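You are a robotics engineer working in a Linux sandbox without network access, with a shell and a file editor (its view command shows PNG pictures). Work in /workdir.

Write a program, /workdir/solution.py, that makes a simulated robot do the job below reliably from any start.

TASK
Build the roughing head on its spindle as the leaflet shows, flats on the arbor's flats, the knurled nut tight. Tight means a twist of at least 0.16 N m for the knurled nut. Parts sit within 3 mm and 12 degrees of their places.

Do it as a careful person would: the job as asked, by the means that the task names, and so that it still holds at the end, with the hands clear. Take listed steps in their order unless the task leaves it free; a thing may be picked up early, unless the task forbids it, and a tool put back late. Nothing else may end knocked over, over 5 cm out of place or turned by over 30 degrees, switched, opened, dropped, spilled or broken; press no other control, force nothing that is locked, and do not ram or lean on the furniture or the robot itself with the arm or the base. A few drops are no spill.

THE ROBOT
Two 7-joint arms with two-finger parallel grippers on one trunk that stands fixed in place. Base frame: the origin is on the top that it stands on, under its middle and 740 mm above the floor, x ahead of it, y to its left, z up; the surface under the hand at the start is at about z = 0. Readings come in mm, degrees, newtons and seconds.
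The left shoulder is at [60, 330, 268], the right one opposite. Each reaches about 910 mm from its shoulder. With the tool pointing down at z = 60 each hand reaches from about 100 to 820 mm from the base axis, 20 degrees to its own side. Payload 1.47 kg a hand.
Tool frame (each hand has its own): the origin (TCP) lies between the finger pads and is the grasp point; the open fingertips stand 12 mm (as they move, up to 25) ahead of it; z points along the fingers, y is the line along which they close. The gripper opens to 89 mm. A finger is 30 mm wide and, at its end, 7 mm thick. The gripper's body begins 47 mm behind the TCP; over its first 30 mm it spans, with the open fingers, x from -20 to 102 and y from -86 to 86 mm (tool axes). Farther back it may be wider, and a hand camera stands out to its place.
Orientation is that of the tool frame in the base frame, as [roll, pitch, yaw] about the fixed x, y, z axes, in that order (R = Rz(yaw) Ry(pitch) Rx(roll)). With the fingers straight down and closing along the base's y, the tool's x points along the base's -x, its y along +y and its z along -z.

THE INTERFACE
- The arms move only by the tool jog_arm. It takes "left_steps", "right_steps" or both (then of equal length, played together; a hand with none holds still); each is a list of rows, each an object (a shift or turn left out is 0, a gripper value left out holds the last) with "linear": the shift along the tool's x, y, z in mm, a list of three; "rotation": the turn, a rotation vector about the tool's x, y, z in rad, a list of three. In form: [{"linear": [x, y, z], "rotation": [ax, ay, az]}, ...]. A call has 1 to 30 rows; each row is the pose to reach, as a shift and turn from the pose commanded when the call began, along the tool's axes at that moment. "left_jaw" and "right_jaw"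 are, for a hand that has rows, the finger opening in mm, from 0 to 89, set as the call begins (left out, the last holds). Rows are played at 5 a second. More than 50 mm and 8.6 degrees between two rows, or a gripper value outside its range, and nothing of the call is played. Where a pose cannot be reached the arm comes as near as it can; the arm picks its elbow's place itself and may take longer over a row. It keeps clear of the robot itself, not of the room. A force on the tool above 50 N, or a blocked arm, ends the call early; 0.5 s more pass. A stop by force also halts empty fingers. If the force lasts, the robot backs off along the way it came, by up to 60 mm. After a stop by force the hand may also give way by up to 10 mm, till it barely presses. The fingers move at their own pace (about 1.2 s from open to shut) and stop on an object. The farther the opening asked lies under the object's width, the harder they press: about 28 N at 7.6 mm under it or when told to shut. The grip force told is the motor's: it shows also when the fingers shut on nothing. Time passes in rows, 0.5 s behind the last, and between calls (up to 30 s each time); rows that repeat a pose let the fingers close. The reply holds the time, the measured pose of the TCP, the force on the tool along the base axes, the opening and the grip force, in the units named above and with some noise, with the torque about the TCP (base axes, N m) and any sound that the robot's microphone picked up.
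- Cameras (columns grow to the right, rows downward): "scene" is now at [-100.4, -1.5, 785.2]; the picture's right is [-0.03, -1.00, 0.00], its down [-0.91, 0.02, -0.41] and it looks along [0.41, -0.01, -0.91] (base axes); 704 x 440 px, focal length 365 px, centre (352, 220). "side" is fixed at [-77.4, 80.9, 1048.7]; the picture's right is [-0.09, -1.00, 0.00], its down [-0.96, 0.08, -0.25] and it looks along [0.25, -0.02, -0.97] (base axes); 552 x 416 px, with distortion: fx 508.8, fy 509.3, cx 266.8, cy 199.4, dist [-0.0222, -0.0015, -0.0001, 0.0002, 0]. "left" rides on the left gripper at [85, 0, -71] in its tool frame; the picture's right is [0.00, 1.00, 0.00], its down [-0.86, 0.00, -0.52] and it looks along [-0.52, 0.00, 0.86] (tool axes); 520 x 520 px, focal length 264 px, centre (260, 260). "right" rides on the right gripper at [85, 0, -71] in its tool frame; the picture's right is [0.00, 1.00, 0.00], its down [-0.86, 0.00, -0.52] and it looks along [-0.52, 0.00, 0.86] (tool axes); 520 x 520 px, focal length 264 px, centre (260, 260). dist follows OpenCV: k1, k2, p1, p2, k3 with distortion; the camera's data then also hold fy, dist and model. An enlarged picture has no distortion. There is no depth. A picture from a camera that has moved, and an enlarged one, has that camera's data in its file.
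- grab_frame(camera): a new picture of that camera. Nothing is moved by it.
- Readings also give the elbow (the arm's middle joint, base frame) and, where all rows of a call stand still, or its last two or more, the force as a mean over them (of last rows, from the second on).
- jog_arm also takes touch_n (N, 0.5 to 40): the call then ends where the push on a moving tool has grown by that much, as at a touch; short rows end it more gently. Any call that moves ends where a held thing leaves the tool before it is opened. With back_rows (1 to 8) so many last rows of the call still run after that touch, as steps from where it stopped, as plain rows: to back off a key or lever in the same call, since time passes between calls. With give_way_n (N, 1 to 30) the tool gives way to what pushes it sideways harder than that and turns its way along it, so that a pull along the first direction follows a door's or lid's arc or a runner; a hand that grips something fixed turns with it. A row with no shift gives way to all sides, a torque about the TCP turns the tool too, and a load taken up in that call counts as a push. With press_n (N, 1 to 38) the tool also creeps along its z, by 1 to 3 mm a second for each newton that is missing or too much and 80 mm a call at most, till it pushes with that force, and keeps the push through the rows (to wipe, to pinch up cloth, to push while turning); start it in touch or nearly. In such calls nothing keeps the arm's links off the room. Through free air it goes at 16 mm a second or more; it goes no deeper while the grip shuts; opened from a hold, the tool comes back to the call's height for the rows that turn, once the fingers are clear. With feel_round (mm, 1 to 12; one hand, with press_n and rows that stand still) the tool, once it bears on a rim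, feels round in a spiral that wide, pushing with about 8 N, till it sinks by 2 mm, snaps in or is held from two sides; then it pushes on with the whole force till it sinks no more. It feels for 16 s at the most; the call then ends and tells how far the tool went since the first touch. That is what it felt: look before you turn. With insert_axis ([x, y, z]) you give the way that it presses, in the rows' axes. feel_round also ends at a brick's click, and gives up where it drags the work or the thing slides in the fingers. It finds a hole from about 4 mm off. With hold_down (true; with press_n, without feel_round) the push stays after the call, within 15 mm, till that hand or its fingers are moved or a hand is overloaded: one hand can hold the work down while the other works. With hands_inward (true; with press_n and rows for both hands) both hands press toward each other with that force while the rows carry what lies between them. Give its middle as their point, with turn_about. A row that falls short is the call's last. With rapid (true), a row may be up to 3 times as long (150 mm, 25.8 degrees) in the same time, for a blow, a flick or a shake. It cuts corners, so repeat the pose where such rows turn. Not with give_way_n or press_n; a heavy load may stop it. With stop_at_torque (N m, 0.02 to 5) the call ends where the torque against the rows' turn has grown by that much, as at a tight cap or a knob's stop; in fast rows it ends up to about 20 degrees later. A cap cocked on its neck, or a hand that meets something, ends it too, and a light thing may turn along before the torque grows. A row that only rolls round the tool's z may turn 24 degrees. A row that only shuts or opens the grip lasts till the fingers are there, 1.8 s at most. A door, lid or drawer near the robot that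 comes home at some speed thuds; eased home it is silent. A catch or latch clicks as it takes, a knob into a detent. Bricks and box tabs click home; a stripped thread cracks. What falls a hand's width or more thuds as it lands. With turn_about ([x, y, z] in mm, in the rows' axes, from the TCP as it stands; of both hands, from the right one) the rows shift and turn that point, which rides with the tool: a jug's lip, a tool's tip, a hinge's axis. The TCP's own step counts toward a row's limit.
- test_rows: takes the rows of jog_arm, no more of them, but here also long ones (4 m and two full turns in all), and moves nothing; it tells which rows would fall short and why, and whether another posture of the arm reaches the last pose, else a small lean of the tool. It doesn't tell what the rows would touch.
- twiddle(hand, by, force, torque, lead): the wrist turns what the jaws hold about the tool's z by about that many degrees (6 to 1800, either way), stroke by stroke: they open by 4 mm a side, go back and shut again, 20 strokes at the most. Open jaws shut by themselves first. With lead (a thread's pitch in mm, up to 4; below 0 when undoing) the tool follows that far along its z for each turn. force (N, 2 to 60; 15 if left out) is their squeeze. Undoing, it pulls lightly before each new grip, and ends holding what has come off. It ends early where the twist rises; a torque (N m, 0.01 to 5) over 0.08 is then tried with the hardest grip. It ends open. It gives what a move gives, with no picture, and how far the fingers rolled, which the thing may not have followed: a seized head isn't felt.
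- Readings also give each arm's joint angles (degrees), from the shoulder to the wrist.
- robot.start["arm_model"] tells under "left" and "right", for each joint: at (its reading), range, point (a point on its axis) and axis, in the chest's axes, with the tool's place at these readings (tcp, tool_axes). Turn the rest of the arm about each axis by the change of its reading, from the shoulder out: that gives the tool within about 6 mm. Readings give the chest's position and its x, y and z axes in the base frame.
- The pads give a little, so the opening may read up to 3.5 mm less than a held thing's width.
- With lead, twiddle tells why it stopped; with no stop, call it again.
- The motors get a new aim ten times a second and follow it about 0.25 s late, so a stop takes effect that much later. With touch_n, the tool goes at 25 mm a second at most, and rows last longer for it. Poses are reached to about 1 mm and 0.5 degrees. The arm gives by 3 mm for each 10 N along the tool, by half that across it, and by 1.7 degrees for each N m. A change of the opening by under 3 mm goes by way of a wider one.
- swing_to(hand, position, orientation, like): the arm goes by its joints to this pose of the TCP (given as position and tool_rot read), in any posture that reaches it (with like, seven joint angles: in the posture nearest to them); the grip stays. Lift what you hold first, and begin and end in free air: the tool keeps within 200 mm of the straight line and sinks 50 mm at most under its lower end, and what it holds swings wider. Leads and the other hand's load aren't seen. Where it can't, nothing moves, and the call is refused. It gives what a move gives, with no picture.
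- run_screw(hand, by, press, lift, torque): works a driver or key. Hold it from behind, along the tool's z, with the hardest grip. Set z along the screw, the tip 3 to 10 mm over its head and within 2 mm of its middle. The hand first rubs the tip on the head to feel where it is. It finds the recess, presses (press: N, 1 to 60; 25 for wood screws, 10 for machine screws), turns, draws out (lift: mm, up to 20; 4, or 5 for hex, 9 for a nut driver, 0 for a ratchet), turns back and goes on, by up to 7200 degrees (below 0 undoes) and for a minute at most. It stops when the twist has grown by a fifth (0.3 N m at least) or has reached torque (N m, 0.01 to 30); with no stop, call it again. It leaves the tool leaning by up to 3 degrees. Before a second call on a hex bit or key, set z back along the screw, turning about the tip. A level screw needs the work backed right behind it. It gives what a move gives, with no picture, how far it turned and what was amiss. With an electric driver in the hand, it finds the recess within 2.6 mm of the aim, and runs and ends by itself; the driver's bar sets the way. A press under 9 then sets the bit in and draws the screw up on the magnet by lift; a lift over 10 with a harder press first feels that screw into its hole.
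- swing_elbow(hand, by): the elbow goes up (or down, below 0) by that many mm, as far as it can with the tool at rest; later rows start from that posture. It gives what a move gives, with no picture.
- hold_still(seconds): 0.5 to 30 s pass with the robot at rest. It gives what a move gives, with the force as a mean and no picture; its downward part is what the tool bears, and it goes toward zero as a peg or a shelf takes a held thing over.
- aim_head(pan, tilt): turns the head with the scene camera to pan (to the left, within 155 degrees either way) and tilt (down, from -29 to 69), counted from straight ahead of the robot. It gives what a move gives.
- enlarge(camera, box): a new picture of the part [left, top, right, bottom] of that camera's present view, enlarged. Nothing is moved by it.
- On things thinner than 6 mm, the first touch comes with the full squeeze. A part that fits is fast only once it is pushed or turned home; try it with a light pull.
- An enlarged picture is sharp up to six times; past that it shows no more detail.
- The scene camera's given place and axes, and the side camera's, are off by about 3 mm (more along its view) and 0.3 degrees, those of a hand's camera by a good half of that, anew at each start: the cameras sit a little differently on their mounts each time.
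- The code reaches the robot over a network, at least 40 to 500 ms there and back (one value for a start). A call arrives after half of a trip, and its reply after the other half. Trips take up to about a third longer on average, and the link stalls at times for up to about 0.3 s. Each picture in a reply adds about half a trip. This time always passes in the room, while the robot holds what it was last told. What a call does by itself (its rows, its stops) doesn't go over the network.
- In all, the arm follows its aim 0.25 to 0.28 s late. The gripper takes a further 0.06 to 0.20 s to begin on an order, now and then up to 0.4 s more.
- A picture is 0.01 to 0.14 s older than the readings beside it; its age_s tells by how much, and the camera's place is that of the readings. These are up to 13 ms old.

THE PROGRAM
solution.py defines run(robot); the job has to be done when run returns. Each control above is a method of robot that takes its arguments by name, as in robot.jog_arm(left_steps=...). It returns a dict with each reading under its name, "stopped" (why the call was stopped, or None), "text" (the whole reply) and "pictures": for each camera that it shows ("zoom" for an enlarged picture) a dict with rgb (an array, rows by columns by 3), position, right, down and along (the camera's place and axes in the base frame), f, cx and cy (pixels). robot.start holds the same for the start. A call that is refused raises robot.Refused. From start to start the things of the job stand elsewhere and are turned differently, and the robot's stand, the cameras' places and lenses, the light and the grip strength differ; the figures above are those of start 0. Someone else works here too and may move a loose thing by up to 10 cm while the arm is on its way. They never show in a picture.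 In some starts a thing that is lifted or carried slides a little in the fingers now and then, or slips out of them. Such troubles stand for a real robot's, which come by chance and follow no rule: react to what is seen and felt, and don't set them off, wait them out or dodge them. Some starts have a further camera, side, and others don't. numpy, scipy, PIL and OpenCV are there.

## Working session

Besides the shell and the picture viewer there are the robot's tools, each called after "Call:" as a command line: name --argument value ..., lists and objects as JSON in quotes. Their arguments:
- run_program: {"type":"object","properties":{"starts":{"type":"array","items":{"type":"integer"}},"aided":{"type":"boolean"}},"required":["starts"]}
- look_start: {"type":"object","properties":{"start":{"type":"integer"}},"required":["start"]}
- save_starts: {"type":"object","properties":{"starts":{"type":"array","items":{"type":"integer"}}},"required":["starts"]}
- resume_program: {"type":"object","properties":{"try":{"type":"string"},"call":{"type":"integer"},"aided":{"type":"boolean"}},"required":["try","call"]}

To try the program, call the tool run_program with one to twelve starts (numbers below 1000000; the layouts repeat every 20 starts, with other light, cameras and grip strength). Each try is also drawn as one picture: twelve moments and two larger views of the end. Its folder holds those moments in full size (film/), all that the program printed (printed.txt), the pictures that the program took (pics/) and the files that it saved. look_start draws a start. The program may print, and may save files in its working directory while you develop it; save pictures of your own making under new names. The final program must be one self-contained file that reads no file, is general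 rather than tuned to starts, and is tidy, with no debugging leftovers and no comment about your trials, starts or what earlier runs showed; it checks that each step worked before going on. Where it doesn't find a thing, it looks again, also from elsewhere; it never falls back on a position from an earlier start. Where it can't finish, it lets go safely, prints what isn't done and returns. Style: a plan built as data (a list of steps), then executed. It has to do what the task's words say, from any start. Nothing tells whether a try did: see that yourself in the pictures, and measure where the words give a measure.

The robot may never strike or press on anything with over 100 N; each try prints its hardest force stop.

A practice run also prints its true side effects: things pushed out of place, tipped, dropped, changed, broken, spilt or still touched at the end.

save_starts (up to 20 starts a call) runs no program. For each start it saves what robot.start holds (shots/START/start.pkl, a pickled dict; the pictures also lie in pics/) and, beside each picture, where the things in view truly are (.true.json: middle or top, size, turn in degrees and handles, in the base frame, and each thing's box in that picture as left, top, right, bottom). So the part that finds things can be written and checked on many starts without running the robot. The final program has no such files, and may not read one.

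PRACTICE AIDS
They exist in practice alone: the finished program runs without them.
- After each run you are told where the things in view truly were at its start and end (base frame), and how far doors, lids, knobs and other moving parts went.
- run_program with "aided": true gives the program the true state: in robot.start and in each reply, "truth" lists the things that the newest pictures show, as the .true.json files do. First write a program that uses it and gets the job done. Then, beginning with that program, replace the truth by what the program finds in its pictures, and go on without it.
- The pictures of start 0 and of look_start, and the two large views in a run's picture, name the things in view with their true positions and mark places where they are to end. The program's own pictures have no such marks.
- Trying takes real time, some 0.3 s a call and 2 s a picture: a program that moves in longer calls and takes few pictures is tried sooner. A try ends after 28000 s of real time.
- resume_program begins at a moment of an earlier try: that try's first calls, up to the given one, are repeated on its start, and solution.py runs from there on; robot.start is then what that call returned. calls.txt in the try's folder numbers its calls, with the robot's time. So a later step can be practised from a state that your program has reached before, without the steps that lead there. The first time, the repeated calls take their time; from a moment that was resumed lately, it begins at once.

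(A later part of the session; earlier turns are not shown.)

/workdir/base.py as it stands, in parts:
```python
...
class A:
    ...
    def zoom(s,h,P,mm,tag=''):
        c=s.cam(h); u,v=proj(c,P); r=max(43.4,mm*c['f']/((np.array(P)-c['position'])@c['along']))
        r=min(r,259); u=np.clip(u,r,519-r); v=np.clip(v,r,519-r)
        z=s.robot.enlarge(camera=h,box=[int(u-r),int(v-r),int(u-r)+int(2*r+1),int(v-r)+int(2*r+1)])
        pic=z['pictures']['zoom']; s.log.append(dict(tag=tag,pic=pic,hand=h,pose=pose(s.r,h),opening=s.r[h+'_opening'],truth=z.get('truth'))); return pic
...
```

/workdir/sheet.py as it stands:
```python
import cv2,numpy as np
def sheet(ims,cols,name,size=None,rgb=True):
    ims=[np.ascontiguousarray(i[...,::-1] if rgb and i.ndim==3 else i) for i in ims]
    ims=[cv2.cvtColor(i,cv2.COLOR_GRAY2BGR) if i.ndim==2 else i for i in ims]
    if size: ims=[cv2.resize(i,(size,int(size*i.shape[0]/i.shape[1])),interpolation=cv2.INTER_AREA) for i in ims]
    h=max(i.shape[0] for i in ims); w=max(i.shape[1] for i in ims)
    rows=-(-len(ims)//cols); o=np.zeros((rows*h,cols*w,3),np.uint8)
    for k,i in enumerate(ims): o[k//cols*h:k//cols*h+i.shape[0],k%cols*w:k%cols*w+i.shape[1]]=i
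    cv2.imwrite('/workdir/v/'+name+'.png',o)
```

Call:
run_program --starts '[1430,1431,1432,1433,1434,1435,1436,1437,1438,1439]'

```text
start 1430: the program ran to its end; ended at 404 s after 163 calls; force stops 0; side effects: none; picture: runs/041_start1430/film.png
truly, at the start (base frame, mm): back flange middle [464.0, 79.0, 6.0], turned -167.0 degrees; steel wire wheel middle [297.0, 312.0, 7.0], turned 107.0 degrees; brass wire wheel middle [528.0, 207.0, 7.0], turned 65.0 degrees; front flange middle [217.0, -94.0, 6.0], turned -180.0 degrees; knurled nut middle [95.0, 193.0, 8.0], turned -107.0 degrees; leaflet middle [575.0, -53.0, 133.0], turned -136.0 degrees
truly, at the end (base frame, mm): back flange middle [346.0, 149.0, 76.0], turned -136.0 degrees; steel wire wheel middle [346.0, 148.0, 88.0], turned 43.0 degrees; brass wire wheel middle [346.0, 148.0, 101.0], turned 44.0 degrees; front flange middle [347.0, 149.0, 113.0], turned -139.0 degrees; knurled nut middle [346.0, 148.0, 127.0], turned -4.0 degrees
The roughing head is built and its nut is tight.

start 1431: the program ran to its end; ended at 574 s after 202 calls; force stops 0; side effects: none; picture: runs/041_start1431/film.png
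truly, at the start (base frame, mm): back flange middle [105.0, 124.0, 6.0], turned -49.0 degrees; steel wire wheel middle [171.0, -34.0, 7.0], turned -138.0 degrees; brass wire wheel middle [370.0, -50.0, 7.0], turned 113.0 degrees; front flange middle [151.0, -200.0, 6.0], turned 72.0 degrees; knurled nut middle [253.0, -367.0, 8.0], turned 150.0 degrees; leaflet middle [556.0, -27.0, 133.0], turned -91.0 degrees
truly, at the end (base frame, mm): back flange middle [290.0, -100.0, 76.0], turned -92.0 degrees; steel wire wheel middle [290.0, -100.0, 88.0], turned -92.0 degrees; brass wire wheel middle [290.0, -100.0, 101.0], turned 89.0 degrees; front flange middle [290.0, -100.0, 113.0], turned 92.0 degrees; knurled nut middle [290.0, -100.0, 127.0], turned -66.0 degrees
Setback: the part slipped out of the fingers
Setback: the part slipped out of the fingers
The roughing head is built and its nut is tight.

start 1432: the program ran to its end; ended at 408 s after 141 calls; force stops 0; side effects: none; picture: runs/041_start1432/film.png
truly, at the start (base frame, mm): back flange middle [285.0, 28.0, 6.0], turned -134.0 degrees; steel wire wheel middle [400.0, -319.0, 7.0], turned -82.0 degrees; brass wire wheel middle [395.0, -228.0, 7.0], turned -165.0 degrees; front flange middle [386.0, -59.0, 6.0], turned -175.0 degrees; knurled nut middle [205.0, -204.0, 8.0], turned 123.0 degrees; leaflet middle [573.0, -86.0, 133.0], turned -87.0 degrees; parts bin middle [600.0, -550.0, 35.0], turned -87.0 degrees
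truly, at the end (base frame, mm): back flange middle [290.0, -100.0, 76.0], turned -90.0 degrees; steel wire wheel middle [290.0, -99.0, 88.0], turned 91.0 degrees; brass wire wheel middle [290.0, -100.0, 101.0], turned -90.0 degrees; front flange middle [290.0, -100.0, 113.0], turned -89.0 degrees; knurled nut middle [290.0, -100.0, 127.0], turned -132.0 degrees
The roughing head is built and its nut is tight.

start 1433: the program ran to its end; ended at 386 s after 142 calls; force stops 0; side effects: none; picture: runs/041_start1433/film.png
truly, at the start (base frame, mm): back flange middle [432.0, -231.0, 6.0], turned -44.0 degrees; steel wire wheel middle [159.0, -139.0, 7.0], turned -125.0 degrees; brass wire wheel middle [278.0, 48.0, 7.0], turned 166.0 degrees; front flange middle [259.0, -285.0, 6.0], turned 125.0 degrees; knurled nut middle [345.0, -24.0, 8.0], turned -55.0 degrees; leaflet middle [609.0, 8.0, 133.0], turned -82.0 degrees; parts bin middle [650.0, -600.0, 35.0], turned -87.0 degrees
truly, at the end (base frame, mm): back flange middle [340.0, -150.0, 76.0], turned -90.0 degrees; steel wire wheel middle [340.0, -149.0, 88.0], turned -90.0 degrees; brass wire wheel middle [340.0, -149.0, 101.0], turned 89.0 degrees; front flange middle [340.0, -149.0, 113.0], turned 90.0 degrees; knurled nut middle [340.0, -150.0, 127.0], turned 2.0 degrees
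The roughing head is built and its nut is tight.

start 1434: the program ran to its end; ended at 390 s after 145 calls; force stops 0; side effects: none; picture: runs/041_start1434/film.png
truly, at the start (base frame, mm): back flange middle [185.0, 132.0, 6.0], turned 113.0 degrees; steel wire wheel middle [338.0, 192.0, 7.0], turned -22.0 degrees; brass wire wheel middle [201.0, -42.0, 7.0], turned -84.0 degrees; front flange middle [66.0, -160.0, 6.0], turned -19.0 degrees; knurled nut middle [164.0, 36.0, 8.0], turned 26.0 degrees; leaflet middle [542.0, -16.0, 133.0], turned -151.0 degrees
truly, at the end (base frame, mm): back flange middle [276.0, 78.0, 76.0], turned 44.0 degrees; steel wire wheel middle [276.0, 78.0, 88.0], turned -137.0 degrees; brass wire wheel middle [276.0, 78.0, 101.0], turned -136.0 degrees; front flange middle [276.0, 78.0, 113.0], turned 42.0 degrees; knurled nut middle [276.0, 78.0, 127.0], turned 178.0 degrees
The roughing head is built and its nut is tight.

start 1435: the program ran to its end; ended at 479 s after 204 calls; force stops 0; side effects: none; picture: runs/041_start1435/film.png
truly, at the start (base frame, mm): back flange middle [361.0, -22.0, 6.0], turned 81.0 degrees; steel wire wheel middle [448.0, -76.0, 7.0], turned 72.0 degrees; brass wire wheel middle [250.0, -203.0, 7.0], turned -42.0 degrees; front flange middle [246.0, -321.0, 6.0], turned 21.0 degrees; knurled nut middle [382.0, -341.0, 8.0], turned 21.0 degrees; leaflet middle [573.0, 49.0, 133.0], turned -41.0 degrees
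truly, at the end (base frame, mm): back flange middle [346.0, -148.0, 76.0], turned 131.0 degrees; steel wire wheel middle [346.0, -148.0, 88.0], turned 134.0 degrees; brass wire wheel middle [346.0, -148.0, 101.0], turned -47.0 degrees; front flange middle [346.0, -148.0, 113.0], turned -46.0 degrees; knurled nut middle [346.0, -149.0, 127.0], turned 125.0 degrees
Setback: the part slipped out of the fingers
Setback: the part slipped out of the fingers
Setback: the part slipped out of the fingers
The roughing head is built and its nut is tight.

start 1436: the program ran to its end; ended at 486 s after 183 calls; force stops 0; side effects: none; picture: runs/041_start1436/film.png
truly, at the start (base frame, mm): back flange middle [179.0, -107.0, 6.0], turned 50.0 degrees; steel wire wheel middle [408.0, -423.0, 7.0], turned 59.0 degrees; brass wire wheel middle [193.0, -254.0, 7.0], turned 177.0 degrees; front flange middle [514.0, -240.0, 6.0], turned -142.0 degrees; knurled nut middle [367.0, -282.0, 8.0], turned -104.0 degrees; leaflet middle [567.0, -3.0, 133.0], turned -41.0 degrees
truly, at the end (base frame, mm): back flange middle [347.0, -149.0, 76.0], turned -45.0 degrees; steel wire wheel middle [347.0, -149.0, 88.0], turned 135.0 degrees; brass wire wheel middle [347.0, -149.0, 101.0], turned -45.0 degrees; front flange middle [347.0, -149.0, 113.0], turned -45.0 degrees; knurled nut middle [346.0, -148.0, 127.0], turned 20.0 degrees
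Setback: the part slipped out of the fingers
Setback: the fingers didn't get hold of the front flange
The roughing head is built and its nut is tight.

start 1437: the program ran to its end; ended at 447 s after 167 calls; force stops 0; side effects: none; picture: runs/041_start1437/film.png
truly, at the start (base frame, mm): back flange middle [129.0, -135.0, 6.0], turned -33.0 degrees; steel wire wheel middle [243.0, -307.0, 7.0], turned 76.0 degrees; brass wire wheel middle [200.0, 49.0, 7.0], turned 32.0 degrees; front flange middle [297.0, 88.0, 6.0], turned 22.0 degrees; knurled nut middle [377.0, -147.0, 8.0], turned 13.0 degrees; leaflet middle [556.0, -75.0, 133.0], turned -83.0 degrees
truly, at the end (base frame, mm): back flange middle [290.0, -100.0, 76.0], turned -90.0 degrees; steel wire wheel middle [290.0, -100.0, 88.0], turned 89.0 degrees; brass wire wheel middle [290.0, -100.0, 101.0], turned 90.0 degrees; front flange middle [290.0, -100.0, 113.0], turned 93.0 degrees; knurled nut middle [290.0, -100.0, 127.0], turned 158.0 degrees
The roughing head is built and its nut is tight.

start 1438: the program ran to its end; ended at 1058 s after 549 calls; force stops 0; side effects: rh front on the floor; picture: runs/041_start1438/film.png
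truly, at the start (base frame, mm): back flange middle [416.0, 323.0, 6.0], turned -146.0 degrees; steel wire wheel middle [251.0, 314.0, 7.0], turned 8.0 degrees; brass wire wheel middle [165.0, 213.0, 7.0], turned 135.0 degrees; front flange middle [303.0, -154.0, 6.0], turned 72.0 degrees; knurled nut middle [216.0, -81.0, 8.0], turned 85.0 degrees; leaflet middle [578.0, 211.0, 133.0], turned -86.0 degrees
truly, at the end (base frame, mm): back flange middle [290.0, 199.0, 76.0], turned -92.0 degrees; steel wire wheel middle [290.0, 200.0, 88.0], turned -90.0 degrees; brass wire wheel middle [290.0, 199.0, 101.0], turned 89.0 degrees; front flange middle [387.0, 1701.0, -722.0], turned 92.0 degrees; knurled nut middle [216.0, -81.0, 8.0], turned 85.0 degrees
Setback: the fingers didn't get down round the steel wire wheel
Setback: the fingers didn't get down round the brass wire wheel
Setback: the part slipped out of the fingers
Setback: the front flange is nowhere within sight and reach
Setback: the front flange is nowhere within sight and reach
Setback: the front flange is nowhere within sight and reach
Setback: the front flange is nowhere within sight and reach
Setback: the front flange is nowhere within sight and reach
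Setback: the front flange is nowhere within sight and reach
Setback: the front flange is nowhere within sight and reach
Setback: the front flange is nowhere within sight and reach
Setback: the front flange is nowhere within sight and reach
Setback: the front flange is nowhere within sight and reach
Setback: the front flange is nowhere within sight and reach
Setback: the front flange is nowhere within sight and reach
Setback: the front flange is nowhere within sight and reach
Not done: seat the front flange; start the knurled nut; tighten the knurled nut; take the hands clear

start 1439: the program ran to its end; ended at 416 s after 152 calls; force stops 0; side effects: none; picture: runs/041_start1439/film.png
truly, at the start (base frame, mm): back flange middle [322.0, 104.0, 6.0], turned -121.0 degrees; steel wire wheel middle [480.0, -168.0, 7.0], turned -105.0 degrees; brass wire wheel middle [219.0, -104.0, 7.0], turned -149.0 degrees; front flange middle [400.0, -396.0, 6.0], turned -178.0 degrees; knurled nut middle [199.0, -203.0, 8.0], turned -52.0 degrees; leaflet middle [638.0, -130.0, 133.0], turned -87.0 degrees
truly, at the end (base frame, mm): back flange middle [340.0, -200.0, 76.0], turned -90.0 degrees; steel wire wheel middle [340.0, -201.0, 88.0], turned 89.0 degrees; brass wire wheel middle [340.0, -199.0, 101.0], turned 90.0 degrees; front flange middle [340.0, -200.0, 113.0], turned -91.0 degrees; knurled nut middle [340.0, -200.0, 127.0], turned -1.0 degrees
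The roughing head is built and its nut is tight.
```

```bash
cd /workdir && md5sum solution.py v/final_v3.py && python - <<'E'
import json,glob,cv2
from sheet import sheet
ims=[]
for f in sorted(glob.glob('/workdir/runs/041_start1438/pics/*zoom.json'))[8:32]:
    d=json.load(open(f)); im=cv2.resize(cv2.imread(f[:-5]+'.png'),(220,220),interpolation=cv2.INTER_AREA)
    cv2.putText(im,f.split('/')[-1][:3]+' '+' '.join(str(round(x)) for x in d['position']),(3,14),0,.45,(0,255,255),1); ims.append(im)
sheet(ims,6,'a',rgb=False)
E
for s in runs/04[01]_*; do echo -n "$(grep -c 'slipped out' $s/printed.txt) "; done
```

```text
2975b5f7215dd769ba29cbd6a8beaafa  solution.py
2975b5f7215dd769ba29cbd6a8beaafa  v/final_v3.py
1 0 0 0 0 1 2 0 2 0 0 2 0 0 0 3 1 0 1 0 
```

View /workdir/v/a.png

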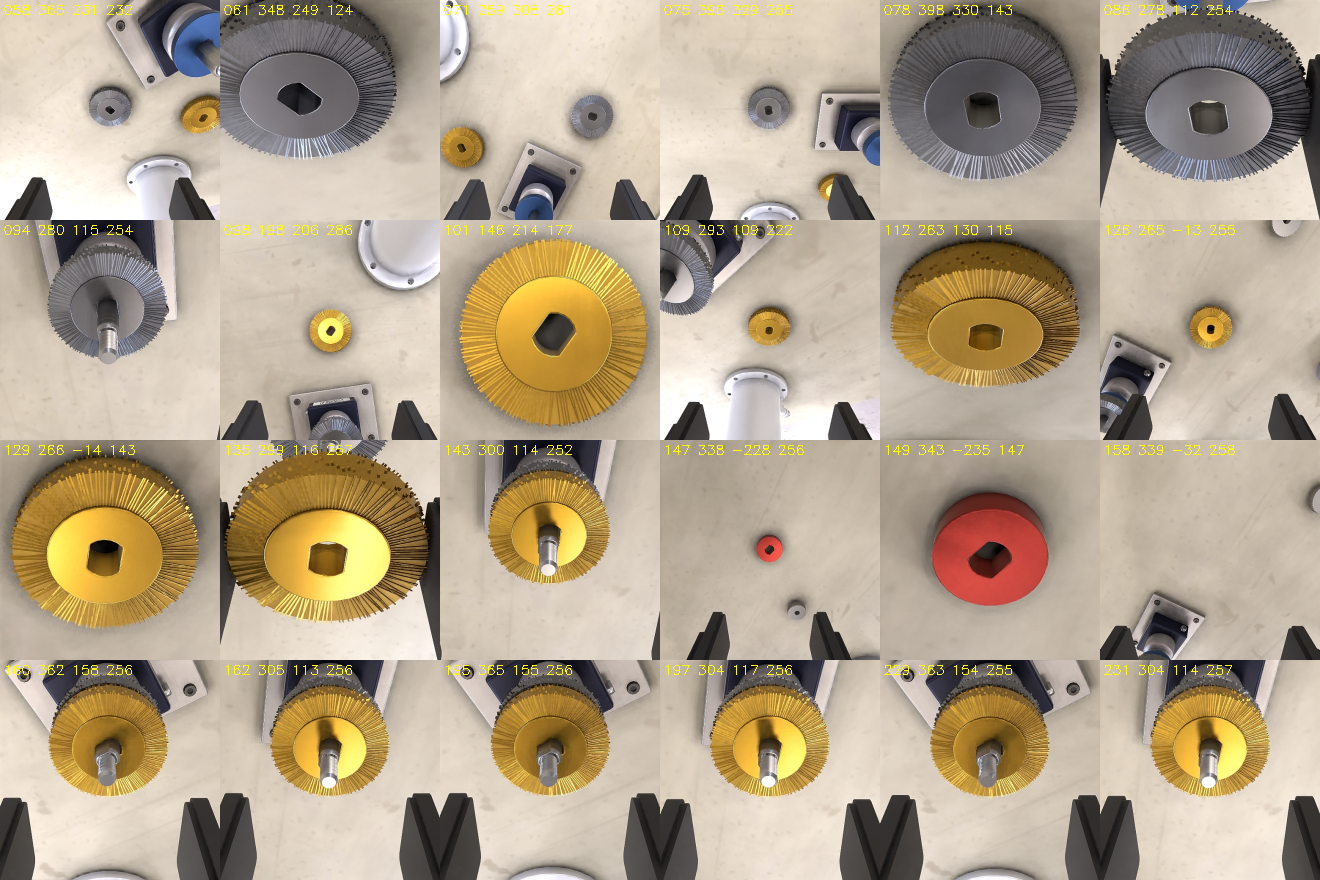

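View /workdir/runs/041_start1439/film.png

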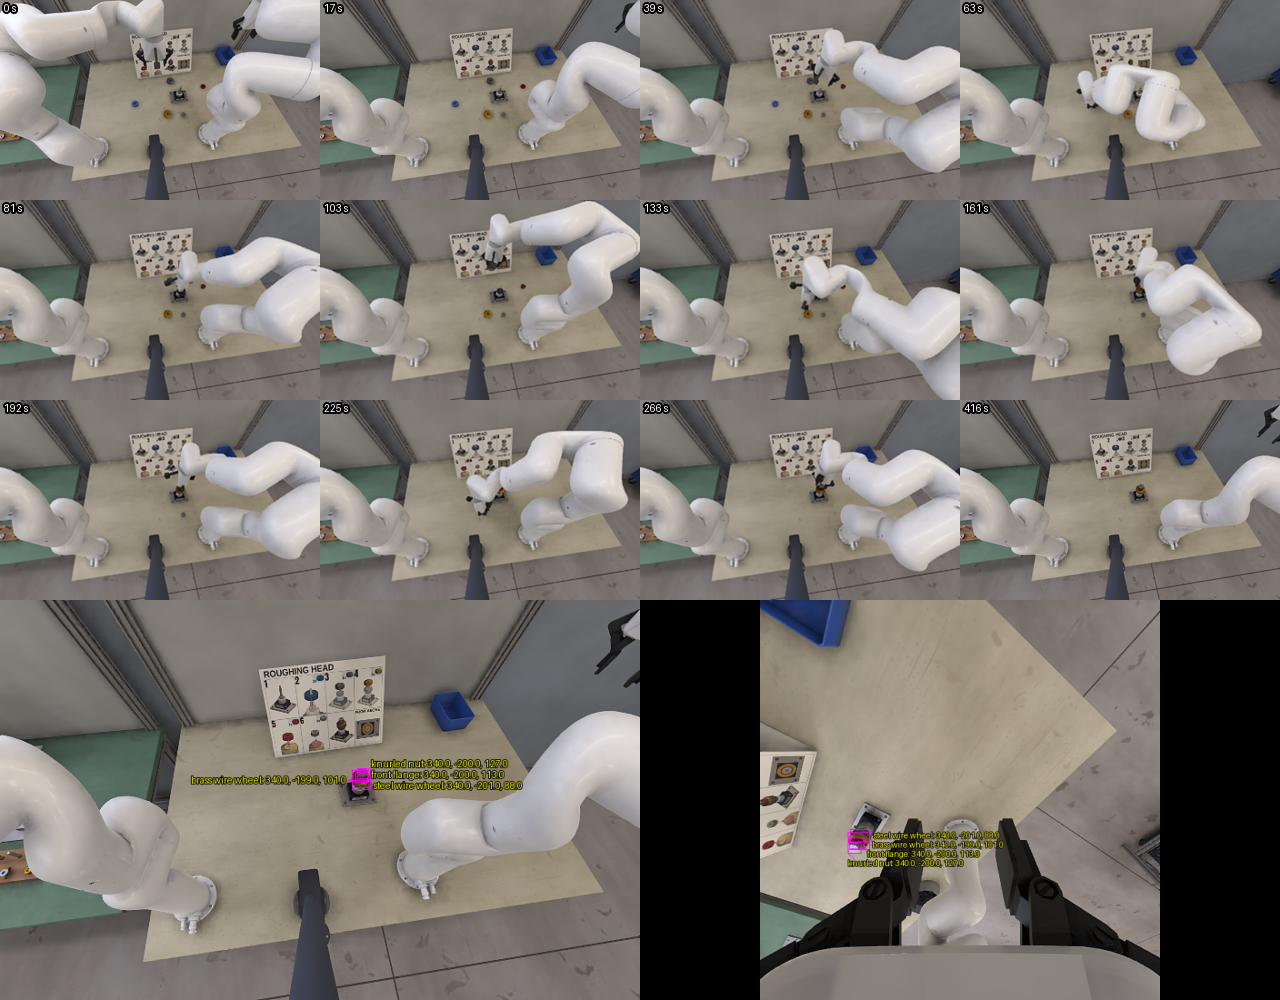

